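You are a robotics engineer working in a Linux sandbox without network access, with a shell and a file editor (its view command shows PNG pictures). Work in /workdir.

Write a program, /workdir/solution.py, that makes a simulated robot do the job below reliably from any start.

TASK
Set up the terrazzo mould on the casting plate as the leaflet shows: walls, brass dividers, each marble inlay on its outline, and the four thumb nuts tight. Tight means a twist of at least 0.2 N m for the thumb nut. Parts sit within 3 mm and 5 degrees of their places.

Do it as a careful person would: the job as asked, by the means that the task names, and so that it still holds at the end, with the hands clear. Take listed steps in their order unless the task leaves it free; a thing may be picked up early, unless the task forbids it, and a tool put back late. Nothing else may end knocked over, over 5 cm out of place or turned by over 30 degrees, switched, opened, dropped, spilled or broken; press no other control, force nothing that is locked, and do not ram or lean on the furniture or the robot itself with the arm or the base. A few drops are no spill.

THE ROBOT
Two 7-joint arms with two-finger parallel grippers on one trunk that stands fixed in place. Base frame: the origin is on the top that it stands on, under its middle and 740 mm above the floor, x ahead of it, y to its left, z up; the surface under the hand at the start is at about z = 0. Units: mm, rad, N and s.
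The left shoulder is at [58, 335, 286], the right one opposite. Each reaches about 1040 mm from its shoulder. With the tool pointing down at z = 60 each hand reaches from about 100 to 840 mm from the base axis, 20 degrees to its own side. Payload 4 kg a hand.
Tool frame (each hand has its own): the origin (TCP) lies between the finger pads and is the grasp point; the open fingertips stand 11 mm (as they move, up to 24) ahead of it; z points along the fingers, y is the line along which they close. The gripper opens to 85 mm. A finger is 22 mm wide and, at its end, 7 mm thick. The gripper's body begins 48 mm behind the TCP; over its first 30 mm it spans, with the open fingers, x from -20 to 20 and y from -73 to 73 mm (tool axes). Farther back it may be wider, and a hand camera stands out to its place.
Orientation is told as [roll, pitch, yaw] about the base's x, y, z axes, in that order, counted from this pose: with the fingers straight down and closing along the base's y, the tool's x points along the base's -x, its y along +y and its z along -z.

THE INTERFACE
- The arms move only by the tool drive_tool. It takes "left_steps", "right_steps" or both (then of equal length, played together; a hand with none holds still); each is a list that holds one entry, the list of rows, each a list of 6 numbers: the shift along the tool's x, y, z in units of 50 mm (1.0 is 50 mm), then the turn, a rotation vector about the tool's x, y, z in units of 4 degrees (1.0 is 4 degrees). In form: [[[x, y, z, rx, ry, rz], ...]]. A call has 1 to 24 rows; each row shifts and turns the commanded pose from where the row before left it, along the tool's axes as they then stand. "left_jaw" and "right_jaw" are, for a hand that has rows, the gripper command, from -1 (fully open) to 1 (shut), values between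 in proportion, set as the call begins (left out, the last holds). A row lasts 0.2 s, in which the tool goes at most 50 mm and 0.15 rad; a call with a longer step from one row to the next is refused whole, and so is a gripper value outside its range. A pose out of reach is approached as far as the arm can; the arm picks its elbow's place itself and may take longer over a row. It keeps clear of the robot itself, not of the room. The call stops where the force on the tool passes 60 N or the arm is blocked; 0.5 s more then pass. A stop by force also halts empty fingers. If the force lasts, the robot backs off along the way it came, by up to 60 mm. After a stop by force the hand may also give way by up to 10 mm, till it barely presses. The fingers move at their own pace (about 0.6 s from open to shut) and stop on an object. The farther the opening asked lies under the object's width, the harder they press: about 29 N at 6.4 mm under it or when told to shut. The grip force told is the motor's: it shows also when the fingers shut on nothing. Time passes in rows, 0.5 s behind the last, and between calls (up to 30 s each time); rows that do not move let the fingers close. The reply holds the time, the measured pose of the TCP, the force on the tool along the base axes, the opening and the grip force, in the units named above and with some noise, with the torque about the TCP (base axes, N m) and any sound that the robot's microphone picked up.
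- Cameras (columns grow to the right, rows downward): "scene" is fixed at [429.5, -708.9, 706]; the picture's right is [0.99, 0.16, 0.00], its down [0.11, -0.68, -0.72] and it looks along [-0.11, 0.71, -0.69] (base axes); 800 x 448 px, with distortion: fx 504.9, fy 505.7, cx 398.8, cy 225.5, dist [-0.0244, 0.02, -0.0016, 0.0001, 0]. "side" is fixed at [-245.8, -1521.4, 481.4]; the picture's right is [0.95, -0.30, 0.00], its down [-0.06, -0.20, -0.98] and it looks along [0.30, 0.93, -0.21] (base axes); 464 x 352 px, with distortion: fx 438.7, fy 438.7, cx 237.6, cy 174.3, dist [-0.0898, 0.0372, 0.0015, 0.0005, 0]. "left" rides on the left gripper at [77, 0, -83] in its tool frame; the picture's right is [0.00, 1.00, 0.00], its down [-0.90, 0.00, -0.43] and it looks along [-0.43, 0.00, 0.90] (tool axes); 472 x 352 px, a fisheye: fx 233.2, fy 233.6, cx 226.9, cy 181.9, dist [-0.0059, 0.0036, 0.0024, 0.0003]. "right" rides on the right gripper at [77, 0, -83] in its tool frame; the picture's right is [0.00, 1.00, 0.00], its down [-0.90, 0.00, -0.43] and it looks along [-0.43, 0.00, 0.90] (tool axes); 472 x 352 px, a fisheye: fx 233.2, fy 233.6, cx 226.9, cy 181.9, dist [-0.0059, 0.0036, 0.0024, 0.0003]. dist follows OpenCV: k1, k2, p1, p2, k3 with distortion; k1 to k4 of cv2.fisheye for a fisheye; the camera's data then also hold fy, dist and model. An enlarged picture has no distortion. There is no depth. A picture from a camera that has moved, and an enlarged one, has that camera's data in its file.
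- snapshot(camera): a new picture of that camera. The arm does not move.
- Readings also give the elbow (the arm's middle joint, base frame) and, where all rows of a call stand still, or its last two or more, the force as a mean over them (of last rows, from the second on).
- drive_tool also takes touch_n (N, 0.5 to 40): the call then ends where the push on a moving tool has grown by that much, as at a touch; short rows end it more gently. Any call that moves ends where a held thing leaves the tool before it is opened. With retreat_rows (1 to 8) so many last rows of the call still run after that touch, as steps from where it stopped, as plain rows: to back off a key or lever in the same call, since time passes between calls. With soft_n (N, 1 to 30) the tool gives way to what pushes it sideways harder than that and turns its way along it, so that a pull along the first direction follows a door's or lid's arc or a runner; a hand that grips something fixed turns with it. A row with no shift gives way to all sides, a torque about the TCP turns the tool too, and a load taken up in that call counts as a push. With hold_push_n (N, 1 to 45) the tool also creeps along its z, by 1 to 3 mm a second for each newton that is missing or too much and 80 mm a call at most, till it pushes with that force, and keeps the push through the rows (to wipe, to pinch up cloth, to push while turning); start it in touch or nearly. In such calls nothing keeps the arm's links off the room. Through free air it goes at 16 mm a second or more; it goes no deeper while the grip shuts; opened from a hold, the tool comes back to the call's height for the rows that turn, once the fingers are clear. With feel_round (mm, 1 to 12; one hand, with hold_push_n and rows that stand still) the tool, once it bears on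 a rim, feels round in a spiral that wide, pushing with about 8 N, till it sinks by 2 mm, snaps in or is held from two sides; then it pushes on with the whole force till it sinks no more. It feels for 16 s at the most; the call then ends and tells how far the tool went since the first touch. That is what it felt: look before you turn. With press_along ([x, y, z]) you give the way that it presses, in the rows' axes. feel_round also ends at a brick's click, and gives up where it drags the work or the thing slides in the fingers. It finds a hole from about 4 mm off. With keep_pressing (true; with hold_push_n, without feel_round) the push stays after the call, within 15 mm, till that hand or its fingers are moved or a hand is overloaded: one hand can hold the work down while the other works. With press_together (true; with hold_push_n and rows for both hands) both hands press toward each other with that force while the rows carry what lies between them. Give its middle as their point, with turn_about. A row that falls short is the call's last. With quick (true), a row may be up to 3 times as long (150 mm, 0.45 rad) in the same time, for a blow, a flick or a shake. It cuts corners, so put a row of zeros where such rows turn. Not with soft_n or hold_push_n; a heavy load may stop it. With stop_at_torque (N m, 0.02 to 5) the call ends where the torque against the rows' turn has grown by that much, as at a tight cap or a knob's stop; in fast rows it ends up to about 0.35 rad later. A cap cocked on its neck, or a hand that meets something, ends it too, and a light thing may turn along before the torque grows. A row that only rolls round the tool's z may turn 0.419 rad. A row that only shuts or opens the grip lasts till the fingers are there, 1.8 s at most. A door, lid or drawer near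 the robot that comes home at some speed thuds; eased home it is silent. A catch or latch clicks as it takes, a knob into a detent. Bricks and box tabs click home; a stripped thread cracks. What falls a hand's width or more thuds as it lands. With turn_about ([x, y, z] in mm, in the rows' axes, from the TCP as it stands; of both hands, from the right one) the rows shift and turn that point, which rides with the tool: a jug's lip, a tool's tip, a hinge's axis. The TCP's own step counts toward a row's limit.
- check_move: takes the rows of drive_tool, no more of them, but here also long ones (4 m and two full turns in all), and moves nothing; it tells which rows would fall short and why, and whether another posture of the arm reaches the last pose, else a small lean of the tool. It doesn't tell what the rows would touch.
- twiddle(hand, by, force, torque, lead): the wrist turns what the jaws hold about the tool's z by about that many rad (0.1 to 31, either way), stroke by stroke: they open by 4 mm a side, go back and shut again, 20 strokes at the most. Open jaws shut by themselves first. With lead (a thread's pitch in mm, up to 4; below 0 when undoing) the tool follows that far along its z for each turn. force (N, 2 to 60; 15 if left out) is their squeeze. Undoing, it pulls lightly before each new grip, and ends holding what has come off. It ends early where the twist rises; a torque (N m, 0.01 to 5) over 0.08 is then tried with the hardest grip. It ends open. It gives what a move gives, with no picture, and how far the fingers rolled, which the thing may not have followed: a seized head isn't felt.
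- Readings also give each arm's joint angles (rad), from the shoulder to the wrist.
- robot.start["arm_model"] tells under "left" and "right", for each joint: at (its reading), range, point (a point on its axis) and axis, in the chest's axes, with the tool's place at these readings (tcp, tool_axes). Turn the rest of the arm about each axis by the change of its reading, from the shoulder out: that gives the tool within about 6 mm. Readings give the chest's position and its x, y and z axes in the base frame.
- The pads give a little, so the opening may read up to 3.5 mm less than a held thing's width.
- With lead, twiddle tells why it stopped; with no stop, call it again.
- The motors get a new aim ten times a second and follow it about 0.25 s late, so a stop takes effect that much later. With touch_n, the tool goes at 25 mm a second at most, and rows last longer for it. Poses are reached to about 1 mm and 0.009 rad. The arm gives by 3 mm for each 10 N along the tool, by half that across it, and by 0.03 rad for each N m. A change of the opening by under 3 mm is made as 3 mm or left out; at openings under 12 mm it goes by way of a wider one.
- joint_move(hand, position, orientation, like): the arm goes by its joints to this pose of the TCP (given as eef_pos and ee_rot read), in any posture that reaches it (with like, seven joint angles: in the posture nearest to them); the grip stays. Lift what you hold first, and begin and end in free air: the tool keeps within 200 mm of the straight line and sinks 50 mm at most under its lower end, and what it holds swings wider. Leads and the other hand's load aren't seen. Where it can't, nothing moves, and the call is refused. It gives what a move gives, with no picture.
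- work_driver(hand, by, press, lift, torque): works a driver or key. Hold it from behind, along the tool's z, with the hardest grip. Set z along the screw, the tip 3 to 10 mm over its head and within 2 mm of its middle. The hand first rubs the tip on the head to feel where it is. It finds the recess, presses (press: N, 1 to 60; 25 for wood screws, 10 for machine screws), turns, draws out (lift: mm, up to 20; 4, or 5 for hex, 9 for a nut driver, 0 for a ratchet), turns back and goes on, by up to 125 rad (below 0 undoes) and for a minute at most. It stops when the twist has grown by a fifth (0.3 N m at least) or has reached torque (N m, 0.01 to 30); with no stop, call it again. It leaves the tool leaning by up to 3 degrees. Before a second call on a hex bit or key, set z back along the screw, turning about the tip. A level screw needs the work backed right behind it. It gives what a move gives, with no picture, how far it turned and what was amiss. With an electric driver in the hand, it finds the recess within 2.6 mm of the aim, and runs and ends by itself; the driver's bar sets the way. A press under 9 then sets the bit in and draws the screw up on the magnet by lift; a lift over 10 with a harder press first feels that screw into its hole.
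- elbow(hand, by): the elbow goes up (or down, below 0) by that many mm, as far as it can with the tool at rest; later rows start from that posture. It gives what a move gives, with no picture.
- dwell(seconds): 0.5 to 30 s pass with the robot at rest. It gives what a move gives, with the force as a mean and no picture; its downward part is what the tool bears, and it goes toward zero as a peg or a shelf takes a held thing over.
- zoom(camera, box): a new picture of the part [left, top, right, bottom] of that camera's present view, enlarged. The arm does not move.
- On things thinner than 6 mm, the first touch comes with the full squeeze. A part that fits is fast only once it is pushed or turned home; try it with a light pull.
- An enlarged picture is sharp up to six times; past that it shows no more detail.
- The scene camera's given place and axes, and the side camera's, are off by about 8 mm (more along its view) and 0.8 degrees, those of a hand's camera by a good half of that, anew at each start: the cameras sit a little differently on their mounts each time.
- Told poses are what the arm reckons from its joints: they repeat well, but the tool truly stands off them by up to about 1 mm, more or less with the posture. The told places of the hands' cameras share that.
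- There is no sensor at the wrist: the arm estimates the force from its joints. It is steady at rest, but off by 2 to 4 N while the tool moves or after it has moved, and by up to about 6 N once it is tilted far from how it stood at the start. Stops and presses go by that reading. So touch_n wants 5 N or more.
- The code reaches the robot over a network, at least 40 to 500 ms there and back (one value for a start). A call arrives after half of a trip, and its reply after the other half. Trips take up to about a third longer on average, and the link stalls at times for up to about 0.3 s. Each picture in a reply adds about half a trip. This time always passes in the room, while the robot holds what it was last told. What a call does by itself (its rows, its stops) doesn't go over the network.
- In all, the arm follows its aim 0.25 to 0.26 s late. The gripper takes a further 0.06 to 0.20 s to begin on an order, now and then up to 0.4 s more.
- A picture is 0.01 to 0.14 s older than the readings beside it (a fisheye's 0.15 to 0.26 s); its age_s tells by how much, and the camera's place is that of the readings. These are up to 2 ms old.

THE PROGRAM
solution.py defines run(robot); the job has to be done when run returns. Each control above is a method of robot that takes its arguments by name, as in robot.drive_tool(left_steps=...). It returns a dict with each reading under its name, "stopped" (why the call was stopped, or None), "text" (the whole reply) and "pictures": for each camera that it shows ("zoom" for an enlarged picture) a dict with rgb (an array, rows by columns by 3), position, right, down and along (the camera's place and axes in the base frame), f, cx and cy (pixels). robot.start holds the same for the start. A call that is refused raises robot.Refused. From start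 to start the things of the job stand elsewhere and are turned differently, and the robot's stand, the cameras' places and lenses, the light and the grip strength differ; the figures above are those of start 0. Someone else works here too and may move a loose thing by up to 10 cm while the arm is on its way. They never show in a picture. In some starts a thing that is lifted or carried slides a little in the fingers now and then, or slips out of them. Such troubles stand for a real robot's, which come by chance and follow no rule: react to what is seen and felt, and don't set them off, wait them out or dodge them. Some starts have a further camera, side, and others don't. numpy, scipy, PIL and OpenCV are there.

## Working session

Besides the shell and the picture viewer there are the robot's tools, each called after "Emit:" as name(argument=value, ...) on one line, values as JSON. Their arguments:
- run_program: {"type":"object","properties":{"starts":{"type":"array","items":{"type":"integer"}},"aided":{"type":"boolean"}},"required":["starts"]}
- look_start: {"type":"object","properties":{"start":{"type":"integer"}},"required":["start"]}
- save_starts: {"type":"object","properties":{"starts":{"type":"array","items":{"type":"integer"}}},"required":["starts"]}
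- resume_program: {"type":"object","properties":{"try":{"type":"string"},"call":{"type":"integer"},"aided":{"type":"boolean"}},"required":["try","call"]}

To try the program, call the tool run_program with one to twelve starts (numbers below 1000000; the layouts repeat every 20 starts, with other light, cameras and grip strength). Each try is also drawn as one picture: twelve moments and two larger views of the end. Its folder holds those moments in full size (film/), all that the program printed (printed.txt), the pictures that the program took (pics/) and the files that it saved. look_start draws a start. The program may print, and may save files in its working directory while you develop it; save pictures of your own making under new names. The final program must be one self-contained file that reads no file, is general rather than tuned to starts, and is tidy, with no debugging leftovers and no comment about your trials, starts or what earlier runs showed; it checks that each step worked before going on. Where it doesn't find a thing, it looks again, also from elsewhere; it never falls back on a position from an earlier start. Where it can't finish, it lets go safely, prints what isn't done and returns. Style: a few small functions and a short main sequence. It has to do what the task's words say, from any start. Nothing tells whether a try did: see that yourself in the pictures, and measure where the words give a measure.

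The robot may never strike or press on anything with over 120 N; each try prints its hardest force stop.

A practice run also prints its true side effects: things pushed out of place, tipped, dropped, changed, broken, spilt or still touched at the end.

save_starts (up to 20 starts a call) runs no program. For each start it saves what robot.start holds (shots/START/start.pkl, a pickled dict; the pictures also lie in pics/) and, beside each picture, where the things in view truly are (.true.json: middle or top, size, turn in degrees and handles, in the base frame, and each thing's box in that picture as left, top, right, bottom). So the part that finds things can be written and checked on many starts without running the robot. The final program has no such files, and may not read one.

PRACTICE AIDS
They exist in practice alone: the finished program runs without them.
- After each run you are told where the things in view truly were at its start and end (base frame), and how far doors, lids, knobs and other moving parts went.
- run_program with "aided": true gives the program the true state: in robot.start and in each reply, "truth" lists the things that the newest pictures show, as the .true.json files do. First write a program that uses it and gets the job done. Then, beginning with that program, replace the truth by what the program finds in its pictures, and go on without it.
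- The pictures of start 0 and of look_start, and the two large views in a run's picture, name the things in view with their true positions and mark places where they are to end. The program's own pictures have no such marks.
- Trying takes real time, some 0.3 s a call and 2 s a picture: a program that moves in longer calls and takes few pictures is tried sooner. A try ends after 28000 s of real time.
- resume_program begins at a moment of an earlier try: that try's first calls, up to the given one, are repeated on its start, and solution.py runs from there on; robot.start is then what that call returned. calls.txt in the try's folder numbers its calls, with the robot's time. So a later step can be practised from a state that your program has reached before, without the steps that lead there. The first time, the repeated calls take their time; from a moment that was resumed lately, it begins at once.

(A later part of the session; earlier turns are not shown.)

```bash
cd /workdir && cat src/0*.py src/1*.py src/2*.py
```

```text
"""Sets up the terrazzo mould: walls, dividers, inlays and thumb nuts, in the leaflet's order.

Lengths are in mm. A pose is a 4 x 4 matrix in the base frame. A thing's own frame has its
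origin under its middle, x along its length and z up.
"""
import contextlib
import functools
import heapq
import itertools
from dataclasses import dataclass, field, replace

import cv2
import numpy as np
from scipy import ndimage, optimize
from scipy.spatial.transform import Rotation

PI = np.pi
DOWN = np.diag([1.0, -1.0, -1.0, 1.0])


class Trouble(Exception):
    """A step didn't go as planned; `lost` is a thing that is no longer where it was."""

    def __init__(self, what, lost=None):
        super().__init__(what)
        self.lost = lost


# ---------------------------------------------------------------- geometry

def frame(x=0.0, y=0.0, z=0.0, yaw=0.0):
    c, s = np.cos(yaw), np.sin(yaw)
    return np.array([[c, -s, 0, x], [s, c, 0, y], [0, 0, 1, z], [0, 0, 0, 1.0]])


def motion(twist):
    """The pose for a shift and a rotation vector."""
    pose = frame(*twist[:3])
    pose[:3, :3] = Rotation.from_rotvec(twist[3:]).as_matrix()
    return pose


def turn(axis, angle):
    return motion(np.eye(6)[3 + axis] * angle)


def raised(pose, height):
    return frame(z=height) @ pose


def between(a, b):
    """The shift and rotation vector from pose a to pose b, in a's axes."""
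    step = inverse(a) @ b
    return np.r_[step[:3, 3], Rotation.from_matrix(step[:3, :3]).as_rotvec()]


def inverse(pose):
    return np.linalg.inv(pose)


def apply(pose, points):
    return np.asarray(points, float) @ pose[:3, :3].T + pose[:3, 3]


def heading(pose):
    return np.arctan2(pose[1, 0], pose[0, 0])


def wrap(angle, period=2 * PI):
    return (angle + period / 2) % period - period / 2


def norm(vectors):
    return np.linalg.norm(vectors, axis=-1)


def unit(vectors):
    return vectors / np.maximum(norm(vectors), 1e-9)[..., None]


def grid(*axes):
    return np.stack(np.meshgrid(*axes, indexing="ij"), -1).reshape(-1, len(axes))


# ---------------------------------------------------------------- solids

@dataclass
class Solid:
    """A box with its middle at pose; its upright edges are rounded with radius `corner`."""
    pose: np.ndarray
    half: np.ndarray
    corner: float = 0.0

    def moved(self, pose):
        return Solid(pose @ self.pose, self.half, self.corner)

    def distance(self, points):
        out = np.abs(apply(inverse(self.pose), points)) - self.half
        flat = out[..., :2] + self.corner
        side = norm(np.maximum(flat, 0)) + np.minimum(flat.max(-1), 0) - self.corner
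        both = np.stack([side, out[..., 2]], -1)
        return norm(np.maximum(both, 0)) + np.minimum(both.max(-1), 0)

    def hides(self, points, eye):
        start = apply(inverse(self.pose), eye)
        ray = apply(inverse(self.pose), points) - start + 1e-9
        a, b = (-self.half - start) / ray, (self.half - start) / ray
        enter, leave = np.minimum(a, b).max(-1), np.maximum(a, b).min(-1)
        return (enter < leave) & (enter > 0) & (enter < 1 - 1.5 / norm(ray))

    def skin(self, spacing):
        """Points all over the surface."""
        points = grid(*[np.linspace(-h, h, int(2 * h / spacing) + 2) for h in self.half])
        points = points[(np.abs(points) > self.half - 1e-6).any(1)]
        core = np.clip(points[:, :2], self.corner - self.half[:2], self.half[:2] - self.corner)
        bulge = points[:, :2] - core
        points[:, :2] = core + unit(bulge) * np.minimum(norm(bulge), self.corner)[:, None]
        return apply(self.pose, points)


def box(xs, ys, zs, corner=0.0):
    ends = np.array([xs, ys, zs], float)
    return Solid(frame(*ends.mean(1)), np.abs(ends[:, 1] - ends[:, 0]) / 2, corner)


def post(radius, bottom, top, x=0.0, y=0.0):
    return box((x - radius, x + radius), (y - radius, y + radius), (bottom, top), radius)


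def clearance(points, solids):
    """The least distance from any of the points to any of the solids, up to 40."""
    points = np.ascontiguousarray(points.reshape(-1, 3).T)
    low, high, least = points.min(1), points.max(1), 40.0
    for solid in solids:
        middle, extent = solid.pose[:3, 3], np.abs(solid.pose[:3, :3]) @ solid.half + max(least, 0)
        if (middle + extent > low).all() and (middle - extent < high).all():
            near = (np.abs(points - middle[:, None]) < extent[:, None]).all(0)
            least = solid.distance(points[:, near].T).min(initial=least)
    return least


def tip_reach(gap):
    """How far the fingertips stand ahead of the TCP at this opening."""
    return 11 + 0.93 * (np.sqrt(57.1 ** 2 - (gap / 2 - 4.9) ** 2) - 43)


def hand_solids(gap):
    """The fingers with their links, the gripper's body and its cameras, in the tool frame."""
    tip, solids = tip_reach(gap), []
    for side in (1, -1):
        for width, inner, outer, zs in ((11, 0, 7, (tip - 39, tip)), (8, 7, 13, (tip - 39, tip - 7)),
                                        (18, 4, 18, (-55, tip - 40)), (13, 18, 33, (-55, tip - 42)),
                                        (13, 33, max(34, 56 - gap / 2), (-55, tip - 54))):
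            solids.append(box((-width, width), side * (gap / 2 + np.array([inner, outer])), zs))
    return solids + [box((-20, 20), (-73, 73), (-92, -56)), box((-52, 38), (-42, 42), (-120, -80), 25),
                     box((58, 98), (-18, 18), (-118, -78)), box((35, 78), (-46, 46), (-170, -130)),
                     post(44, -310, -120)]


# ---------------------------------------------------------------- what the things look like

def ngon(sides, radius, x=0.0, y=0.0):
    angles = np.arange(sides) * 2 * PI / sides
    return np.c_[x + radius * np.cos(angles), y + radius * np.sin(angles)]


def oblong(length, width, slots=(), depth=0.0):
    """An outline, anticlockwise, with slots (middle, width) cut into its +y side."""
    x, y = length / 2, width / 2
    corners = [(-x, y), (-x, -y), (x, -y), (x, y)]
    for middle, wide in sorted(slots, reverse=True):
        a, b = middle + wide / 2, middle - wide / 2
        corners += [(a, y), (a, y - depth), (b, y - depth), (b, y)]
    return np.array(corners, float)


def edge(a, b, faces=((0, 0, 1), (0, 0, 1)), style=0, spacing=2.5):
    """Samples along an edge, a row each: point, direction, the two faces' normals and the style.

    Style 0 is a step in colour, 1 a printed line, 2 an edge that shows only in silhouette.
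    """
    a, b = np.array(a, float), np.array(b, float)
    count = max(1, int(norm(b - a) / spacing))
    shares = (np.arange(count) + 1.0) / (count + 1)
    return np.array([np.r_[a + (b - a) * t, unit(b - a), faces[0], faces[1], style] for t in shares])


def moved_edges(pose, edges):
    vectors = [edges[:, k:k + 3] @ pose[:3, :3].T for k in (3, 6, 9)]
    return np.column_stack([apply(pose, edges[:, :3]), *vectors, edges[:, 12]])


def sides_of(outline):
    for a, b in zip(outline, np.roll(outline, -1, 0)):
        yield a, b, np.r_[unit(b - a)[::-1] * [1, -1], 0]


def marks(outline, z, style=0, up=1):
    faces = [(0, 0, up)] * 2
    return np.vstack([edge([*a, z], [*b, z], faces, style) for a, b, _ in sides_of(outline)])


def prism(outline, bottom, top, spacing=2.5):
    sides, rows = list(sides_of(outline)), []
    for (a, b, out), (_, _, before) in zip(sides, sides[-1:] + sides):
        fine = spacing if norm(b - a) > 15 or len(outline) > 28 else 1.2
        rows += [edge([*a, top], [*b, top], [out, (0, 0, 1)], 0, fine),
                 edge([*a, bottom], [*b, bottom], [out, (0, 0, -1)], 0, 2 * fine),
                 edge([*a, bottom], [*a, top], [out, before], 2, 3)]
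    return np.vstack(rows)


def notches(places, half_width, ys, z, up=1):
    return np.vstack([edge((x + side * half_width, ys[0], z), (x + side * half_width, ys[1], z), [(0, 0, up)] * 2, 0, 0.7)
                      for x in places for side in (1, -1)])


@dataclass(eq=False)
class Kind:
    name: str
    colour: str
    outline: np.ndarray          # of the top face
    height: float
    symmetry: int                # turns about z that leave it alike; 0 for a round thing
    count: int
    edges: np.ndarray = None
    solids: list = None
    core: tuple = ()             # solids that hide some of its own edges
    righted: "Kind" = None       # of a fallen thing: how it stands after the next quarter turn
    rest: np.ndarray = field(default_factory=frame)  # the upright part's frame in this one's

    def __post_init__(self):
        self.half = np.r_[self.outline.max(0), self.height / 2]
        self.small = self.half[0] < 20
        self.top = np.c_[grid(np.linspace(-0.8, 0.8, 9), [-0.4, 0, 0.4]) * self.half[:2], np.full(27, self.height)]
        if self.edges is None:
            self.edges = prism(self.outline * (1 - 0.3 / self.half[1]), 0.3, self.height - 0.3)
        if self.solids is None:
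            corner = {0: self.half[0], 6: 11}.get(self.symmetry, 0)
            self.solids = [Solid(frame(z=self.height / 2), self.half, corner)]

    @property
    def part(self):
        return self.righted.part if self.righted else self

    @property
    def turns(self):
        """The turns about z that leave it alike."""
        count = self.symmetry or 24
        return [frame(yaw=2 * PI * k / count) for k in range(count)]

    def skin(self):
        return self.solids[0].skin(6)

    def gripped(self):
        """The kind with more weight on its cross edges, which alone tell how it lies along the fingers."""
        across = (np.abs(self.edges[:, 4]) > 0.9) | self.small
        return replace(self, edges=np.vstack([self.edges[~across][::3], *[self.edges[across]] * 3]))

    def moved(self, pose):
        return replace(self, edges=moved_edges(pose, self.edges), core=[solid.moved(pose) for solid in self.core])


def side_wall():
    outline = oblong(306, 24, [(x, 6) for x in (-58, 0, 58)] + [(-121, 13.4), (121, 13.4)], 5)
    holes = [marks(ngon(20, 4.5, x), z, up=up) for x in (-139, 139) for z, up in ((28, 1), (0, -1))]
    lips = [notches((-58, 0, 58), 1.9, (7, 12), 25.5), notches((-121, 121), 5.5, (7, 12), 25.5)]
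    return Kind("side wall", "white", outline, 28, 1, 2, np.vstack([prism(outline, 0, 28, 4), *holes, *lips]),
                core=[box((-130, 130), (-10, 6.5), (1, 27.5))])


def end_wall():
    """A wall whose slotted side is bevelled at the top, beside the slot and at both ends."""
    bottom = oblong(122.6, 9.6, [(0, 3.8)], 3.8)
    half = np.array([(61.2, -4.8), (61.2, 1), (60.1, 1), (60.1, 4.8), (3.1, 4.8), (3.1, 1)])
    top = np.vstack([half, half[::-1] * [-1, 1]])
    rows = [edges[np.abs(edges[:, 2] - z) < span] for edges, z, span in
            ((prism(top, 0, 27.7), 27.7, 0.1), (prism(bottom, 0.2, 25.7), 0, 25.6))]
    return Kind("end wall", "orange", oblong(123, 10, [(0, 6)], 4), 28, 1, 2, np.vstack([*rows, notches([0], 1.9, (1, 5), 25.5)]),
                core=[box((-30, 30), (-3, 0.5), (1, 27))])


def divider(name, length, count, top_notches=()):
    """A strip with bevelled lower corners; the parts between top notches are bevelled above too."""
    x = length / 2
    top = [(x, 22), (x - 1.2, 24)] if top_notches else [(x, 24)]
    top += [(middle + dx, z) for middle in top_notches for dx, z in ((3.1, 24), (1.9, 22), (-1.9, 22), (-3.1, 24)) if middle + dx > 0]
    half = np.array([(x - 1.2, 0), (x, 2), *top])
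    sides = list(sides_of(np.vstack([half, half[::-1] * [-1, 1]])))
    rows = []
    for (a, b, out), (_, _, before) in zip(sides, sides[-1:] + sides):
        rows += [edge([*a, z], [*b, z], [out, (0, 0, np.sign(z))]) for z in (-1.6, 1.6) if norm(b - a) > 5]
        rows += [edge([*a, -1.5], [*a, 1.5], [out, before], 0, 0.7)]
    return Kind(name, "brass", oblong(length, 3), 24, 2, count, moved_edges(turn(0, PI / 2), np.vstack(rows)))


def nut():
    edges = np.vstack([prism(ngon(32, 13.75), 7, 18.1), marks(ngon(24, 4.35), 18.1)])
    return Kind("thumb nut", "brass", ngon(32, 14), 19, 0, 4, edges)


def fallen(kind, tip, symmetry, righted=None, more_edges=()):
    """The kind as it lies on the bench after tipping over by this turn."""
    edges = np.vstack([kind.edges, *more_edges])
    if kind.symmetry:
        edges[:, 12] = 0
    points = apply(tip, edges[:, :3])
    low, size = points.min(0), np.ptp(points, axis=0)
    rest = frame(*-low - size * [0.5, 0.5, 0]) @ tip
    outline = oblong(*size[:2]) if symmetry else kind.outline
    return Kind(kind.name, kind.colour, outline, size[2], symmetry, kind.count, moved_edges(rest, edges),
                core=[solid.moved(rest) for solid in kind.core], righted=righted or kind, rest=rest)


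@functools.cache
def lies_of(kind):
    """The ways in which a dropped part can come to rest other than upright."""
    if kind is NUT:
        collar = [prism(ngon(32, 8.4), 0, 7), marks(ngon(24, 4.35), 0, up=-1)]
        on_rim, leaning = [fallen(kind, turn(1, angle), 1, None, collar) for angle in (PI / 2, np.arctan2(7, 5.35))]
        return [on_rim, leaning, fallen(kind, turn(1, PI), 0, on_rim, collar)]
    if kind in INLAYS:
        return [] if kind is RED else [fallen(kind, turn(1, PI / 2) @ turn(2, PI / 6), 2)]
    return [fallen(kind, turn(0, side * PI / 2), 1) for side in (1, -1)[:2 // kind.symmetry]]


def plate():
    lines = [marks(shape, 0, style=1) for shape in PLATE_MARKS]
    tips = [marks(ngon(16, 3.35, x, y), STUD) for x, y in STUDS]
    solids = [box((-165, 165), (-100, 100), (-PLATE_TOP, 0))] + [post(4, 0, STUD, x, y) for x, y in STUDS]
    return Kind("plate", "white", oblong(330, 200), 0, 2, 1, np.vstack(lines + tips), solids)


def leaflet():
    """A sheet on a stand; its frame lies under the middle of the foot edge, with y to the back."""
    lean = frame(z=2) @ turn(0, np.radians(60))
    corners = apply(lean, [(-212, 304, 0), (-212, 0, 0), (212, 0, 0), (212, 304, 0)])
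    edges = np.vstack([edge(a, b, [lean[:3, 2]] * 2, spacing=6) for a, b in zip(corners, corners[1:])])
    solids = [box((-214, 214), (0, 306), (-8, 0)).moved(lean), box((-214, 214), (0, 200), (0, 4)),
              box((-214, 214), (40, 152), (0, 65)), box((-214, 214), (90, 152), (0, 150))]
    return Kind("leaflet", "white", oblong(424, 4), 2, 1, 1, edges, solids)


PLATE_TOP, STUD, RACK_TOP = 15.0, 41.3, 18.0
STUDS = [(x, y) for y in (70, -70) for x in (139, -139)]
SIDE_WALL, END_WALL, NUT = side_wall(), end_wall(), nut()
LONG_DIVIDER, SHORT_DIVIDER = divider("long divider", 238, 1, (58, 0)), divider("short divider", 123, 3)
BLACK = Kind("black hexagon inlay", "black", ngon(6, 15), 24, 6, 2)
BLUE = Kind("blue round inlay", "blue", ngon(32, 13), 24, 0, 2)
RED = Kind("red square inlay", "red", oblong(24, 24), 24, 4, 2)
GREEN = Kind("green round inlay", "green", ngon(32, 13), 24, 0, 2)
DIVIDERS, INLAYS = [LONG_DIVIDER, SHORT_DIVIDER], [BLACK, BLUE, RED, GREEN]

# The leaflet's plan in the plate's frame: x runs to the reader's right, y away from the reader.
HALF_TURNS = (frame(), frame(yaw=PI))
INLAY_PLACES = [(kind, half @ frame(x, 29, 0, PI / 4 * (kind is RED)))
                for kind, x in zip(INLAYS, (-87, -29, 29, 87)) for half in HALF_TURNS]
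STEPS = [[(SIDE_WALL, half @ frame(y=-70)) for half in HALF_TURNS],
         [(END_WALL, half @ frame(x=121, yaw=PI / 2)) for half in HALF_TURNS],
         [(LONG_DIVIDER, frame())],
         [(SHORT_DIVIDER, frame(x=x, yaw=PI / 2)) for x in (-58, 0, 58)],
         INLAY_PLACES,
         [(NUT, frame(x, y, 28)) for x, y in STUDS]]
PARTS = [SIDE_WALL, END_WALL, *DIVIDERS, *INLAYS, NUT]

PLATE_MARKS = [{BLACK: ngon(6, 17.05), RED: ngon(4, 18.9)}.get(kind, ngon(32, 14.95)) + pose[:2, 3] for kind, pose in INLAY_PLACES]
PLATE, LEAFLET = plate(), leaflet()
JAR = Kind("jar", "black", ngon(32, 37), 95, 0, 1)
RACK = Kind("rack", "green", oblong(160, 109), 6, 2, 1,
            np.vstack([marks(oblong(160, 109), 6)] + [marks(oblong(160, 18) + (0, y), RACK_TOP) for y in (-45, 45)]),
            [box((-80, 80), (-55, 55), (0, 6))] + [box((-80, 80), (y - 9, y + 9), (0, RACK_TOP)) for y in (-45, 45)])
BACK = Kind("wall of the room", "white", oblong(1200, 2), 0, 1, 1, edge((-650, 0, 0), (600, 0, 0), spacing=6),
            [box((-1500, 1500), (0, 200), (0, 1500))])
TABLE = box((-2000, 2000), (-2000, 2000), (-100, 0))
TRUNK = [post(49, 0, 60), box((-130, 62), (-32, 32), (0, 120)),
         box((-22, 22), (-22, 22), (0, 900)).moved(frame(z=100) @ turn(1, -0.24))]


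@dataclass(eq=False)
class Thing:
    kind: Kind
    pose: np.ndarray
    score: float = 1.0

    @property
    def solids(self):
        return [solid.moved(self.pose) for solid in self.kind.solids]


def solids_of(things):
    return [solid for thing in things for solid in thing.solids]cat: 'src/0*.py': No such file or directory
```

```bash
cd /workdir && cat src/3*.py src/4*.py
```

```text
# ---------------------------------------------------------------- pictures and fitting

@dataclass
class Camera:
    """What is known of a hand's camera: its pose in the tool frame, and its colour cast."""
    mount: np.ndarray
    balance: np.ndarray = field(default_factory=lambda: np.ones(3))


def told_pose(picture):
    pose = np.eye(4)
    pose[:3] = np.c_[picture["right"], picture["down"], picture["along"], picture["position"]]
    return pose


class View:
    """An enlarged picture, with the solids of the hand that stand in its way."""

    def __init__(self, picture, camera, tool, gap):
        self.camera, self.tool, self.hand = camera, tool, [solid.moved(tool) for solid in hand_solids(gap)]
        self.focal, self.centre = picture["f"], np.array([picture["cx"], picture["cy"]])
        rgb = picture["rgb"].astype(np.float32)
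        self.rgb = cv2.GaussianBlur(rgb * (170 / np.percentile(rgb.mean(2), 70)), (0, 0), 0.9)
        self.size = np.array(rgb.shape[1::-1])
        self.maps = None

    @property
    def pose(self):
        return self.tool @ self.camera.mount

    def pixels(self, points):
        local = apply(inverse(self.pose), points)
        return local[..., :2] / np.maximum(local[..., 2:], 1.0) * self.focal + self.centre

    def sees(self, points, solids=()):
        pixels = self.pixels(points)
        seen = ((pixels > 3) & (pixels < self.size - 4)).all(-1)
        for solid in [*self.hand, *solids]:
            seen[seen] = ~solid.hides(points[seen], self.pose[:3, 3])
        return seen

    def sample(self, pixels, image=None):
        pixels = pixels.astype(np.float32)
        return cv2.remap(self.rgb if image is None else image, pixels[..., 0], pixels[..., 1], cv2.INTER_CUBIC,
                         borderMode=cv2.BORDER_REPLICATE)

    def edge_maps(self):
        """How much each pixel looks like a step, in eight directions, and like a dark line."""
        if self.maps is None:
            gy, gx = np.gradient(self.rgb, axis=(0, 1))
            steps = np.array([norm(gx * np.cos(a) + gy * np.sin(a)) for a in np.arange(8) * PI / 8], np.float32)
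            steps = np.maximum(steps - 0.7 * np.roll(steps, 4, 0), 0)
            line = cv2.morphologyEx(self.rgb.mean(2), cv2.MORPH_BLACKHAT, np.ones((9, 9), np.uint8))
            self.maps = np.array([cv2.GaussianBlur(m / (m + 12), (0, 0), 1.0) for m in [*steps, line]])
        return self.maps


class Trace:
    """A model's edges as they should lie in one view, and how they move with the model."""

    def __init__(self, view, edges, pose, solids):
        eye = apply(inverse(pose), view.pose[:3, 3])
        ray = unit(eye - edges[:, :3])
        first, second = (ray * edges[:, 6:9]).sum(1), (ray * edges[:, 9:12]).sum(1)
        facing = np.where(edges[:, 12] == 2, first * second < 0, np.maximum(first, second) > 0.12)
        edges = edges[facing & (norm(np.cross(ray, edges[:, 3:6])) > 0.2)]
        edges = edges[view.sees(apply(pose, edges[:, :3]), solids)]
        self.view, self.points, self.line = view, edges[:, :3], edges[:, 12] == 1
        self.pixels = self.project(pose)
        self.normal = unit(view.pixels(apply(pose, self.points + edges[:, 3:6] * 0.1)) - self.pixels)[:, ::-1] * [1, -1]
        self.flow = np.stack([(self.project(pose @ motion(d * 1e-4)) - self.pixels) * 1e4 for d in np.eye(6)], -1)

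    def project(self, pose):
        return self.view.pixels(apply(pose, self.points))

    def rate(self, twists, stride):
        """The edge strength under the model for each of many trial motions."""
        maps, pick = self.view.edge_maps(), slice(None, None, stride)
        direction = np.round(np.arctan2(self.normal[pick, 1], self.normal[pick, 0]) * 8 / PI).astype(int) % 8
        layer = np.where(self.line[pick], 8, direction)[:, None]
        u, v = [np.clip(self.pixels[pick, k, None] + self.flow[pick, k] @ twists.T + 0.5, 0, self.view.size[k] - 1).astype(np.int32)
                for k in (0, 1)]
        return maps[layer, v, u].sum(0)

    def peaks(self):
        """Across each sample: where the picture has edges (in pixels) and how clear they are."""
        offsets = np.arange(-6, 6.1, 0.5)
        across = self.pixels[:, None] + offsets[:, None] * self.normal[:, None]
        along = self.normal[:, None, ::-1] * [1, -1]
        colours = np.mean([self.view.sample(across + k * along) for k in (-1, 0, 1)], 0)
        grey = colours.mean(2)
        step = norm(colours[:, 2:] - colours[:, :-2])[:, 2:-2]
        dark = grey[:, 6:] + grey[:, :-6] - 2 * grey[:, 3:-3]
        response = np.where(self.line[:, None], dark, step)
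        a, b, c = response[:, :-2], response[:, 1:-1], response[:, 2:]
        is_peak = (b > a) & (b >= c) & (b > 0)
        where = offsets[4:-4] + 0.25 * (a - c) / np.where(is_peak, a - 2 * b + c, np.inf)
        return where, np.where(is_peak, b ** 2 / (b ** 2 + 7.0 ** 2), 0)


def traces_of(views, kind, pose, solids):
    solids = [*solids, *(solid.moved(pose) for solid in kind.core)]
    traces = [Trace(view, kind.edges, pose, solids) for view in views]
    return [trace for trace in traces if len(trace.points) >= 6]


def search(traces, slack):
    """The best of a grid of motions, each within its slack."""
    speed = np.percentile(norm(np.vstack([t.flow for t in traces]).transpose(0, 2, 1)), 80, axis=0) + 1e-6
    pitch = 2.0
    while np.prod(2 * (slack * speed // pitch) + 1) > 25000:
        pitch *= 1.1
    twists = grid(*[np.arange(-n, n + 1) * pitch / s for n, s in zip(slack * speed // pitch, speed)])
    stride = sum(len(t.points) for t in traces) // 250 + 1
    rating = sum(trace.rate(twists, stride) for trace in traces)
    return twists[np.argmax(rating * (1 - 0.02 * ((twists / (slack + 1e-9)) ** 2).sum(1)))]


def refine(traces, slack, strayed, widths):
    """The motion that draws the model onto the nearest edges, and each sample's support."""
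    slope = np.vstack([(t.flow * t.normal[..., None]).sum(1) for t in traces])
    where, clear = [np.vstack(part) for part in zip(*[t.peaks() for t in traces])]
    blur = np.maximum(1, 0.33 * norm(slope[:, :3]))[:, None]     # bevels widen an edge that is seen from close by
    prior, twist = 12 / (slack + 1e-7) ** 2, np.zeros(6)
    for width in widths:
        match = clear * np.exp(-0.5 * ((where - (slope @ twist)[:, None]) / (width * blur)) ** 2)
        share = match / (match.sum(1, keepdims=True) + 0.3)
        twist = np.linalg.solve(slope.T @ (slope * share.sum(1)[:, None]) + np.diag(prior * 0.1),
                                slope.T @ (share * where).sum(1) - prior * 0.1 * strayed)
    return twist, (clear * (np.abs(where - (slope @ twist)[:, None]) < 1.2 * blur)).max(1)


def fit(views, kind, guess, slack, solids=()):
    """The thing of this kind near the guess; slack bounds its shift and turn in its own axes.

    Its score is the share of its visible edges that the pictures bear out.
    """
    slack = np.array(slack, float) * [1, 1, 1, 1, 1, kind.symmetry > 0]
    traces = traces_of(views, kind, guess, solids)
    if not traces:
        return Thing(kind, guess, 0.0)
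    pose, support = guess @ motion(search(traces, slack)), [0.0]
    for widths in ((2, 1.7, 1.4, 1.2), (1.2, 1, 0.8, 0.8)):
        traces = traces_of(views, kind, pose, solids)
        if traces:
            twist, support = refine(traces, slack, between(guess, pose), widths)
            pose = pose @ motion(twist)
    return Thing(kind, pose, np.sum(support) / (len(support) + 4))


# ---------------------------------------------------------------- finding things on the bench

HUES = {"green": (138, 25, 0.05), "blue": (-117, 25, 0.04), "red": (16, 13, 0.13), "orange": (46, 9, 0.42), "brass": (75, 12, 0.38)}
SURE = 0.5                       # the score from which a fit is believed
CELL = 1.5                       # mm to a pixel of a plan view
BENCH = grid(np.arange(-120, 800, CELL), np.arange(-700, 700, CELL)).reshape(-1, int(1400 / CELL) + 1, 2)


def plan_view(views, picture_of, z, solids=(), backdrop=()):
    """The mean of the views' pictures, laid on the level plane at height z.

    It leaves out what the solids hide and what is seen against the backdrop's solids.
    """
    points = np.dstack([BENCH, np.full(BENCH.shape[:2], z)])
    total, count = np.zeros((2, *BENCH.shape[:2]), np.float32)
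    for view in views:
        few, eye = points[1::3, 1::3], view.pose[:3, 3]
        seen = view.sees(few, solids) & view.sees(eye + (few - eye) * eye[2] / (eye[2] - z), backdrop)
        seen = cv2.resize(seen.astype(np.float32), BENCH.shape[1::-1]) > 0.5
        total += seen * view.sample(view.pixels(points), picture_of(view))
        count += seen
    return total / (count + 0.05)


def stencil(shapes, yaw, draw):
    """The shapes, turned by yaw and drawn on the plan view's grid, with a sum of one."""
    reach = int(max(norm(shape).max() for shape in shapes) / CELL) + 8
    canvas = np.zeros((2 * reach + 1, 2 * reach + 1), np.uint8)
    turned = [(shape @ frame(yaw=yaw)[:2, :2].T / CELL + reach)[:, ::-1] for shape in shapes]
    draw(canvas, [np.round(shape * 16).astype(np.int32) for shape in turned])
    return canvas.astype(np.float32) / canvas.sum()


def filled(canvas, shapes):
    cv2.fillPoly(canvas, shapes, 255, cv2.LINE_AA, 4)


def outlined(canvas, shapes):
    cv2.polylines(canvas, shapes, True, 255, 1, cv2.LINE_AA, 4)


def best_matches(plan, shapes, yaws, draw, apart):
    """The poses at which the shapes stand out most from their surroundings in the plan view."""
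    best, best_yaw = np.zeros((2, *plan.shape), np.float32)
    for yaw in yaws:
        inside = stencil(shapes, yaw, draw)
        around = (cv2.dilate(inside, np.ones((11, 11))) > 0) & (cv2.dilate(inside, np.ones((3, 3))) == 0)
        match = cv2.filter2D(plan, -1, inside - 0.8 * around.astype(np.float32) / around.sum(), borderType=cv2.BORDER_CONSTANT)
        best_yaw[match > best] = yaw
        best = np.maximum(best, match)
    peaks = np.argwhere((best == ndimage.maximum_filter(best, int(apart / CELL))) & (best > 0.25 * best.max()))
    peaks = sorted(map(tuple, peaks), key=lambda at: -best[at])
    return [frame(*BENCH[at], 0, best_yaw[at]) for at in peaks[:40]]


def find_plate(views):
    plan = plan_view(views, lambda view: view.edge_maps()[8], PLATE_TOP)
    guesses = best_matches(cv2.GaussianBlur(plan, (0, 0), 1.5), PLATE_MARKS, np.radians(np.arange(-180, 0, 3)), outlined, 40)[:3]
    fits = [fit([view], PLATE, guess @ frame(z=PLATE_TOP), [12, 12, 12, 0, 0, 0.05]) for guess in guesses for view in views]
    plate = max(fits, key=lambda thing: thing.score)
    if plate.score < SURE:
        raise Trouble("the casting plate isn't seen")
    return frame(*plate.pose[:2, 3], PLATE_TOP, heading(plate.pose))


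def calibrate(camera, views, guess):
    """Learns the camera's true mount and colour cast from views of the plate; gives the plate's pose."""
    points, sightings, greys = np.c_[grid([-100, -35, 35, 100], [-45, 0, 45]), np.zeros(12)], [], []
    for view in views:
        plate = fit([view], PLATE, guess, [20, 20, 22, 0.025, 0.025, 0.04])
        spots = apply(plate.pose, points)
        if plate.score > SURE and view.sees(spots).any():
            sightings.append((view, view.pixels(spots)))
            greys.append(np.median(view.sample(view.pixels(spots[view.sees(spots)])[None])[0], 0))
    if len(sightings) < 4:
        raise Trouble("the plate's outlines aren't seen")

    def misfit(unknowns):
        camera.mount = told @ motion(unknowns[:6])
        spots = apply(guess @ frame(*unknowns[6:8], 0, unknowns[8]), points)
        return np.r_[np.concatenate([(view.pixels(spots) - seen).ravel() for view, seen in sightings]), unknowns[3:6] * 100]

    told = camera.mount
    unknowns = optimize.least_squares(misfit, np.zeros(9), loss="soft_l1", f_scale=2, x_scale="jac").x
    grey = np.median(unit(np.array(greys)), 0)
    camera.mount, camera.balance = told @ motion(unknowns[:6]), grey.mean() / grey
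    return guess @ frame(*unknowns[6:8], 0, unknowns[8])


def likeness(rgb, colour):
    """How much white-balanced pixels look like the colour, from 0 to 1."""
    logs = np.log(np.maximum(rgb, 0) + 8)
    u, v, light = logs[..., 0] - logs[..., 1], logs[..., 1] - logs[..., 2], logs.mean(-1)
    strength = np.hypot(u, v)
    if colour in ("white", "black"):
        return ramp(strength, 0.19, 0.1) * (ramp(light, 5.05, 5.3) if colour == "white" else ramp(light, 5.35, 5.15))
    hue, spread, faint = HUES[colour]
    off = np.abs(wrap(np.degrees(np.arctan2(v, u)) - hue, 360))
    glare = 0.8 * ramp(light, 5.28, 5.4) * (colour == "brass")
    return np.maximum(ramp(off, spread + 8, spread) * ramp(strength, faint, 1.4 * faint + 0.03), glare)


def ramp(values, zero, one):
    return np.clip((values - zero) / (one - zero), 0, 1).astype(np.float32)


def colour_share(views, thing, solids):
    """The share of the thing's top that shows its colour."""
    kind, shares = thing.kind, [0.0] * 6
    points = apply(thing.pose, kind.top)
    for view in views:
        seen = points[view.sees(points, solids)]
        if len(seen):
            shares += list(likeness(view.sample(view.pixels(seen)[None])[0] * view.camera.balance, kind.colour))
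    return np.mean(shares)


def examine(views, kind, guess, slack, solids, colourless=0.0):
    """Fits the thing near the guess, either way round; a wrong colour scales its score down to `colourless`."""
    ways = HALF_TURNS if kind.symmetry == 1 else HALF_TURNS[:1]
    thing = max((fit(views, kind, guess @ way, slack, solids) for way in ways), key=lambda thing: thing.score)
    thing.score *= np.clip(colour_share(views, thing, solids) / 0.5, colourless, 1)
    return thing


def room_round(thing, solids):
    return clearance(apply(thing.pose, np.vstack([thing.kind.top, (0, 0, 2)])), solids)


def can_stand(thing, solids):
    """Whether something bears the thing there, and nothing else takes up its room."""
    borne = thing.pose[2, 3] < 10 or clearance(apply(thing.pose, thing.kind.top * [1, 1, 0]), solids) < 1
    return borne and room_round(thing, solids) > -2.5 and clearance(apply(thing.pose, [0, 0, 5]), solids) > -4


def find(views, kind, floor, solids):
    """The things of the kind that may stand at this height, clear of the solids."""
    yaws = np.arange(0, PI / max(1, kind.symmetry // 2), min(3 / kind.half[0], 0.2)) if kind.symmetry else [0]
    slack = [4 + kind.half[0] / 10, 6, 0, 0, 0, 7 / kind.half[0]]
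    plan = plan_view(views, lambda view: likeness(view.rgb * view.camera.balance, kind.colour), floor + kind.height - 2,
                     solids, solids if kind.part in INLAYS and not floor else ())
    guesses = [raised(guess, floor) for guess in best_matches(plan, [kind.outline], yaws, filled, 36)]
    guesses = [guess for guess in guesses if can_stand(Thing(kind, guess), solids)][:kind.count + (3 if kind.righted else 7)]
    spins = np.arange(4) * PI / 4 if kind.righted and kind.small and kind.symmetry else [0]
    return [examine(views, kind, guess @ frame(yaw=spin), slack, solids) for guess in guesses for spin in spins]


def find_furniture(views, plate, solids):
    """The leaflet and the room's wall, which stand behind the plate, the rack and the jar."""
    guesses = [plate @ frame(x, y, -PLATE_TOP) for x in (-150, -50, 50, 150) for y in (130, 160, 190, 220)]
    leaflet = max((fit(views, LEAFLET, guess, [55, 17, 0, 0, 0, 0.1]) for guess in guesses), key=lambda thing: thing.score)
    things = [leaflet, fit(views, BACK, plate @ frame(0, 380, -PLATE_TOP), [0, 40, 0, 0, 0, 0.01], leaflet.solids)]
    for kind in (RACK, JAR):
        found = find(views, kind, 0, [*solids, *solids_of(things)])
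        things += heapq.nlargest(1, [thing for thing in found if thing.score > 0.25], key=lambda thing: thing.score)
    return things
```

```bash
cd /workdir && cat src/5*.py src/6*.py
```

```text
# ---------------------------------------------------------------- the arms

WRIST = 310.0                    # from the TCP back to the wrist's centre
HIGH = 320.0                     # a height of the TCP that clears all on the bench
ROW = np.array([50.0] * 3 + [np.radians(4)] * 3)


@functools.cache
def hand_points(gap):
    return np.vstack([solid.skin(4 if solid.pose[2, 3] > -20 else 14) for solid in hand_solids(gap)])


def rows_along(poses):
    return [[float(value) for value in between(a, b) / ROW] for a, b in zip(poses, poses[1:])]


class Arm:
    """One arm. Its long moves are planned in polar terms round its own foot."""

    def __init__(self, robot, name, readings):
        self.robot, self.name, self.readings = robot, name, readings
        self.load = None         # the thing that it holds, with its pose in the tool frame
        self.mate = None         # the other arm
        model = robot.start["arm_model"][name]
        self.shoulder = np.r_[model["point"][0][:2], 0] + robot.start["chest position"]
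        self.roll_sense = np.sign(np.dot(model["axis"][6], model["tool_axes"][2]))
        self.side = np.sign(self.shoulder[1])
        self.column = post(50, 0, 340, *self.shoulder[:2])
        self.lens = robot.start["pictures"][name]
        self.camera = Camera(inverse(self.pose) @ told_pose(self.lens))
        self.rest = frame(110, self.side * 630, HIGH, self.side * PI / 2) @ DOWN

    def reading(self, what):
        return self.readings[f"{self.name}_{what}"]

    @property
    def pose(self):
        pose = frame(*self.reading("eef_pos"))
        pose[:3, :3] = Rotation.from_euler("xyz", self.reading("ee_rot")).as_matrix() * [-1, 1, -1]
        return pose

    @property
    def gap(self):
        return float(np.clip(self.reading("finger_gap"), 0, 85))

    @property
    def held(self):
        return Thing(self.load.kind, self.pose @ self.load.pose)

    @property
    def solids(self):
        return [solid.moved(self.pose) for solid in hand_solids(self.gap)] + (self.held.solids if self.load else [])

    def ask(self, control, **arguments):
        try:
            return getattr(self.robot, control)(**arguments)
        except self.robot.Refused as refusal:
            raise Trouble(f"{control} was refused: {refusal}") from refusal

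    def call(self, control, **arguments):
        """Runs a control that moves the arm, and checks that the load is still there."""
        reply = self.ask(control, **arguments)
        self.readings.update(reply)
        if self.load and self.gap < self.load.kind.half[1]:
            lost, self.load = self.held, None
            raise Trouble(f"the {lost.kind.name} slipped out", lost)
        return reply

    def drive(self, poses, **options):
        """Goes through the poses; tells why it was stopped, if it was."""
        rows = rows_along([self.pose, *poses])
        for first in range(0, len(rows), 24):
            stopped = self.call("drive_tool", **{self.name + "_steps": [rows[first:first + 24]]}, **options)["stopped"]
            if stopped:
                return stopped
        return None

    def line(self, goal, step=30.0, **options):
        start, twist = self.pose, between(self.pose, goal)
        count = int(max(norm(twist[:3]) / step, norm(twist[3:]) / 0.1)) + 1
        return self.drive([start @ motion(twist * share) for share in np.linspace(0, 1, count + 1)[1:]] + [goal], **options)

    def move(self, goal, step=30.0):
        """A straight move that has to get through."""
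        self.expect(goal, self.line(goal, step))

    def expect(self, goal, stopped):
        if stopped or norm(between(self.pose, goal)[:3]) > 10:
            raise Trouble(stopped or "the arm fell short")

    def settle(self, goal):
        """Works off what is left of the error, down to the smallest step that the arm makes."""
        for _ in range(4):
            error = between(self.pose, goal)
            large = np.abs(error) > [0.5, 0.5, 0.8, 0.007, 0.007, 0.005]
            if not large.any():
                return
            self.move(self.pose @ motion(error * np.where(large, 0.8, 0.2)))

    def holding(self, pose):
        """The tool's pose that brings the load to this pose."""
        return pose @ inverse(self.load.pose)

    def open_to(self, gap):
        self.drive([self.pose], **{self.name + "_jaw": float(np.clip(1 - gap / 42.5, -1, 1))})

    def polar(self, pose):
        """The wrist's radius and bearing, the TCP's height, and the tool's spin and lean against that bearing."""
        wrist = (apply(pose, [0, 0, -WRIST]) - self.shoulder)[:2]
        bearing = np.arctan2(wrist[1], wrist[0])
        local = frame(yaw=-bearing) @ pose
        lean = unit(np.array([local[1, 2], -local[0, 2], 0])) * np.arccos(np.clip(-local[2, 2], -1, 1))
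        return np.r_[norm(wrist), bearing, pose[2, 3], heading(motion(np.r_[0, 0, 0, -lean]) @ local), lean[:2]]

    def unpolar(self, values):
        radius, bearing, height, spin = values[:4]
        pose = frame(yaw=bearing) @ motion(np.r_[0, 0, 0, values[4:], 0]) @ frame(yaw=spin) @ DOWN
        pose[:3, 3] = *(apply(frame(*self.shoulder, bearing), [radius, 0, 0]) + WRIST * pose[:3, 2])[:2], height
        return pose

    def stretch(self, pose):
        return norm(apply(pose, [0, 0, -WRIST]) - self.shoulder)

    def strain(self, pose):
        """How awkward the pose is: 0 at ease, infinite out of reach."""
        stretch = self.stretch(pose)
        if not 262 < stretch < 715:
            return np.inf
        radius, bearing, _, spin = np.abs(self.polar(pose)[:4])
        if radius < 200 or bearing > 2.6 or spin > 2.75:
            return np.inf
        return max(0, 300 - stretch, stretch - 620) / 40 + max(0, spin - 2.3) * 4 + stretch / 2000

    def route(self, goal, solids, lowest=0.0):
        """The lowest way to the goal on which the hand and its load keep clear of the solids."""
        start, end = self.polar(self.pose), self.polar(goal)
        roll = self.roll_sense * self.reading("joint angles")[6]
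        start[3] = wrap(start[3] + roll) - roll
        body, solids = hand_points(self.gap)[::2], [*solids, *self.mate.solids]
        if self.load:
            skin = apply(self.load.pose, self.load.kind.skin)
            body = np.vstack([body, skin, skin + np.outer(np.abs(skin[:, 0]), [0, 0, 0.07])])
        margin = min(12, *(clearance(apply(pose, body), solids) - 1.5 for pose in (self.pose, goal)))
        low = max(lowest, min(start[2], end[2]))
        for height in np.arange(low, max(low, HIGH) + 40, 25):
            for radius in (None, 400, 265):
                keys = np.array([start, start, start, end, end, end])
                keys[1:5, 2] = np.maximum(keys[1:5, 2], height)
                keys[2:4, 0] = radius or keys[2:4, 0]
                poses = [pose for a, b in zip(keys, keys[1:]) for pose in self.sweep(a, b)]
                if all(250 < self.stretch(pose) < 728 for pose in poses):
                    if clearance(np.array([apply(pose, body) for pose in poses]), solids) > margin:
                        return poses[1::2] + [goal]
        return None

    def sweep(self, a, b):
        """Poses between two sets of polar values, two to a row, with a pause at the end."""
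        change = np.abs(b - a)
        length = norm([change[0], change[1] * max(a[0], b[0]), change[2]]) + norm(change[4:]) * WRIST
        count = np.ceil(max(length / 38, (abs(b[1] + b[3] - a[1] - a[3]) + norm(change[4:])) / 0.13) - 1e-9)
        return [self.unpolar(a + (b - a) * min(1, k / (2 * count))) for k in range(1, 2 * int(count) + 3) if count]

    def reaches(self, poses):
        poses = poses[:-2][::len(poses) // 20 + 1] + poses[-2:]
        reply = self.ask("check_move", **{self.name + "_steps": [rows_along([self.pose, *poses])]})
        return "fall short" not in reply["text"]

    def follow(self, route):
        if not route:
            raise Trouble("the arm has no clear way")
        self.expect(route[-1], self.drive(route))

    def travel(self, goal, solids, lowest=0.0):
        self.follow(self.route(goal, solids, lowest))

    def view(self, box):
        """An enlarged picture of a part of the hand camera's view."""
        box = np.clip(box, 0, self.lens["rgb"].shape[1::-1] * 2)
        picture = self.ask("zoom", camera=self.name, box=[int(side) for side in box])["pictures"]["zoom"]
        return View(picture, self.camera, self.pose, self.gap)

    def view_of(self, points):
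        local = apply(inverse(self.pose @ self.camera.mount), points)
        angle = np.minimum(np.arctan2(norm(local[:, :2]), local[:, 2]), 0.8)
        pixels = unit(local[:, :2]) * angle[:, None] * self.lens["f"] + (self.lens["cx"], self.lens["cy"])
        pixels = np.clip(pixels, 20, np.array(self.lens["rgb"].shape[1::-1]) - 20)
        return self.view(np.r_[pixels.min(0) - 20, pixels.max(0) + 20])

    def wide_views(self):
        return [self.view(box) for box in ([50, 45, 240, 235], [214, 45, 404, 235])]


# ---------------------------------------------------------------- choosing how to take a thing

RELAY = 8.0                      # the cost of setting a thing down on the way
OFFSETS = {SIDE_WALL: (0, 25, 45, 70), END_WALL: (0, 20, 45), LONG_DIVIDER: (0, 25, 45, 75), SHORT_DIVIDER: (0, 20, 40)}
DEPTHS = ((18, 0), (13, 0.3), (9.5, 1), (7, 2), (5.5, 3))    # how far the fingertips reach down a thing, and the cost


@dataclass(eq=False)
class Plan:
    cost: float
    arm: Arm
    thing: Thing
    pose: np.ndarray             # the thing's, turned so that the fingers close along its y
    grip: np.ndarray             # the tool's pose in that frame
    opening: float
    way: np.ndarray              # from the grasp to the place from which the hand looks and comes
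    target: np.ndarray = None    # None: the thing has to be set down and taken anew

    @property
    def grasp(self):
        return self.pose @ self.grip

    @property
    def hover(self):
        return frame(*self.way) @ self.grasp


def width_of(kind):
    return 2 * kind.half[1]


def release_gap(kind):
    return max(13.0, width_of(kind) + 3.6)


def grip_on(kind, offset, depth, spin, pitch=0, roll=0):
    return (frame(offset, 0, kind.height - depth + 5) @ spin @ DOWN @ turn(0, np.radians(roll))
            @ turn(1, np.radians(pitch)) @ frame(z=5 - tip_reach(width_of(kind))))


def both_ways(offsets):
    return sorted({sign * offset for offset in offsets for sign in (1, -1)})


def upright_grips(kind):
    rolls = (0, 12, -12, 24, -24) if kind in (SIDE_WALL, END_WALL, LONG_DIVIDER) else (0,)
    spins = HALF_TURNS if kind.symmetry == 1 else HALF_TURNS[:1]
    for offset, (depth, cost), spin, pitch, roll in itertools.product(
            both_ways(OFFSETS.get(kind, (0,))), DEPTHS, spins, range(-60, 61, 15), rolls):
        if depth <= kind.height - 6:
            lean = RELAY + abs(pitch) / 15 + abs(roll) / 2 if pitch or roll else 0
            yield cost + (offset / 30) ** 2 + (offset < 0) + lean, grip_on(kind, offset, depth, spin, pitch, roll)


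def edge_grips(kind):
    """Grips on a long part that lies flat; they leave its middle free for the other hand."""
    for offset, spin, pitch in itertools.product(both_ways((30, 45)), HALF_TURNS, (0, 20, -20, 40, -40)):
        yield abs(offset) / 15 + abs(pitch) / 10, grip_on(kind, offset, min(13, kind.height - 1.2), spin, pitch)


def waist_grips(kind):
    """Grips across the axis of a small fallen part; the cheap ones lean so that they can right it."""
    waist = apply(kind.rest, np.outer(np.linspace(8 if kind.part is NUT else 1, kind.part.height - 1, 12), [0, 0, 1]))
    for offset, (depth, _), spin, pitch in itertools.product(both_ways((0, 3, 6)), DEPTHS, HALF_TURNS, range(-60, 61, 15)):
        grip = grip_on(kind, offset, depth, spin, pitch)
        x, _, z = apply(inverse(grip), waist).T
        covered = np.mean((np.abs(x) < 9) & (z < tip_reach(width_of(kind)) - 1.5))
        if covered >= 0.5:
            slant = -apply(grip, [77, 0, -83])[2] / 60
            yield 2 + 4 * (1 - covered) + slant + RELAY * (not rights(kind, grip)), grip


def righted(thing):
    """The fallen thing in the frame that it has once it is righted."""
    kind = thing.kind
    return Thing(kind.righted, thing.pose @ kind.rest @ inverse(kind.righted.rest))


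def rights(kind, grip):
    """Whether the hand stays off the bench as it stands the fallen thing up with this grip."""
    tool = inverse(righted(Thing(kind, frame())).pose) @ grip
    return tool[2, 2] < -0.45 and apply(tool, hand_points(width_of(kind)))[:, 2].min() > 2


@functools.cache
def grips_of(kind):
    """The tool's possible poses in the thing's frame, each with its cost, the cheapest first."""
    grips = upright_grips if not kind.righted else waist_grips if kind.small else edge_grips
    return sorted(grips(kind), key=lambda grip: grip[0])


def crowding(room):
    return np.inf if room < 1.0 else 0.7 * max(0, 6 - room)


def best_target(arm, kind, grip, target, solids):
    """The cost and the best of the alike ways round in which the arm can set the thing at the target."""
    if kind.righted or grip[2, 2] > -0.999:
        return 0, None
    hand, options = apply(grip, hand_points(release_gap(kind))), [(np.inf, None)]
    for pose in (target @ spin for spin in kind.turns):
        strain = max(arm.strain(raised(pose @ grip, height)) for height in (0, 60))
        if strain < np.inf:
            options.append((strain + crowding(clearance(apply(pose, hand), solids)), pose))
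    cost, pose = min(options, key=lambda option: option[0])
    return RELAY if pose is None else cost, pose


def approaches(arm, thing, grip, solids):
    """The ways in which the arm can come at the thing with this grip, each with its cost and opening."""
    kind, grasp = thing.kind, thing.pose @ grip
    upright = grasp[2, 2] < -0.999
    for direction in [np.array([0, 0, 1.0])] + ([] if upright else [-grasp[:3, 2]]):
        way = direction * (50 + 0.6 * kind.half[0])
        strain = max(arm.strain(grasp), arm.strain(frame(*way) @ grasp))
        if strain == np.inf or not upright and clearance(apply(frame(*way / 5) @ thing.pose, kind.skin), solids) < 1:
            continue
        steps = np.outer((0, 0.2, 0.4, 0.7, 1), way)[:, None]
        for spare in (15, 8):
            opening = max(13, width_of(kind) + spare)
            hand = apply(grasp, hand_points(opening))
            if upright or clearance(hand + steps, thing.solids) > 1:
                cost = crowding(clearance(hand, solids))
                if cost < np.inf:
                    yield strain + max(cost, crowding(clearance(hand + steps[1:], solids))) + 0.1 * (15 - spare), opening, way


def plans_for(arms, thing, target, solids, ceiling=np.inf):
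    """Plans to take the thing to the target or at least to pick it up, the cheapest first."""
    kind, waiting = thing.kind, []
    for grip_cost, grip in grips_of(kind):
        waiting.sort(key=lambda plan: plan.cost)
        while waiting and waiting[0].cost <= grip_cost + 1:
            yield waiting.pop(0)
        if grip_cost >= ceiling:
            break
        for arm in arms:
            end_cost, end = best_target(arm, kind, grip, target, solids)
            for pose in (thing.pose @ spin for spin in kind.turns):
                trip = min(0.8, norm(between(arm.pose, raised(pose @ grip, 50)) / [400, 400, 400, 3, 3, 3]))
                waiting += [Plan(grip_cost + end_cost + trip + cost, arm, thing, pose, grip, opening, way, end)
                            for cost, opening, way in approaches(arm, Thing(kind, pose), grip, solids) if cost < np.inf]
    yield from sorted(waiting, key=lambda plan: plan.cost)


def free_spot(arm, target, solids):
    """A place on the bench for the arm's load; if there is one, a place from which it can go on to the target."""
    kind, grip = arm.load.kind, inverse(arm.load.pose)
    spots = [frame(x, y, 0, yaw) for x, y, yaw in grid(np.arange(160, 600, 40), np.arange(-440, 441, 40), np.arange(12) * PI / 6)]
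    spots = [spot for spot in spots if max(arm.strain(raised(spot @ grip, height)) for height in (0, 80)) < 1.5]
    spots.sort(key=lambda spot: norm((spot - arm.pose)[:2, 3]) + norm((spot - target)[:2, 3]) + 20 * norm(between(arm.pose, spot @ grip)[3:]))
    hand, others = apply(grip, hand_points(release_gap(kind) + 10)), [solid for solid in solids if solid is not TABLE]

    def leads_on(spot):
        plan = next(plans_for([arm, arm.mate], Thing(kind, spot), target, solids, RELAY), None)
        return plan and (plan.target is not None or kind.righted)

    for room, test in ((35, leads_on), (15, leads_on), (8, np.any)):
        for spot in spots:
            if clearance(apply(spot, kind.skin), others) > room and clearance(apply(spot, hand), others) > 10 and test(spot):
                return spot
    raise Trouble(f"no room to set down the {kind.name}")


def meetings(giver, load):
    """The two tools' poses for handing the load over, aslant above the bench, the easiest first."""
    taker, held_at, options = giver.mate, inverse(load.pose)[0, 3], []
    for (x, y, yaw, roll), spin in itertools.product(grid((330, 400), (0, 70, -70), np.arange(24) * PI / 12, (-PI / 4, PI / 4)), HALF_TURNS):
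        pose = frame(x, y, 190, yaw) @ turn(0, roll)
        give, take = pose @ inverse(load.pose), pose @ grip_on(load.kind, held_at - 65 * np.sign(held_at), 15, spin)
        if give[2, 2] < -0.4:
            apart = giver.side * (take[1, 2] - give[1, 2])
            options.append((giver.strain(give) + taker.strain(take) + taker.strain(take @ frame(z=-70)) - 3 * apart, give, take))
    return [(give, take) for cost, give, take in sorted(options, key=lambda option: option[0]) if cost < np.inf]
```

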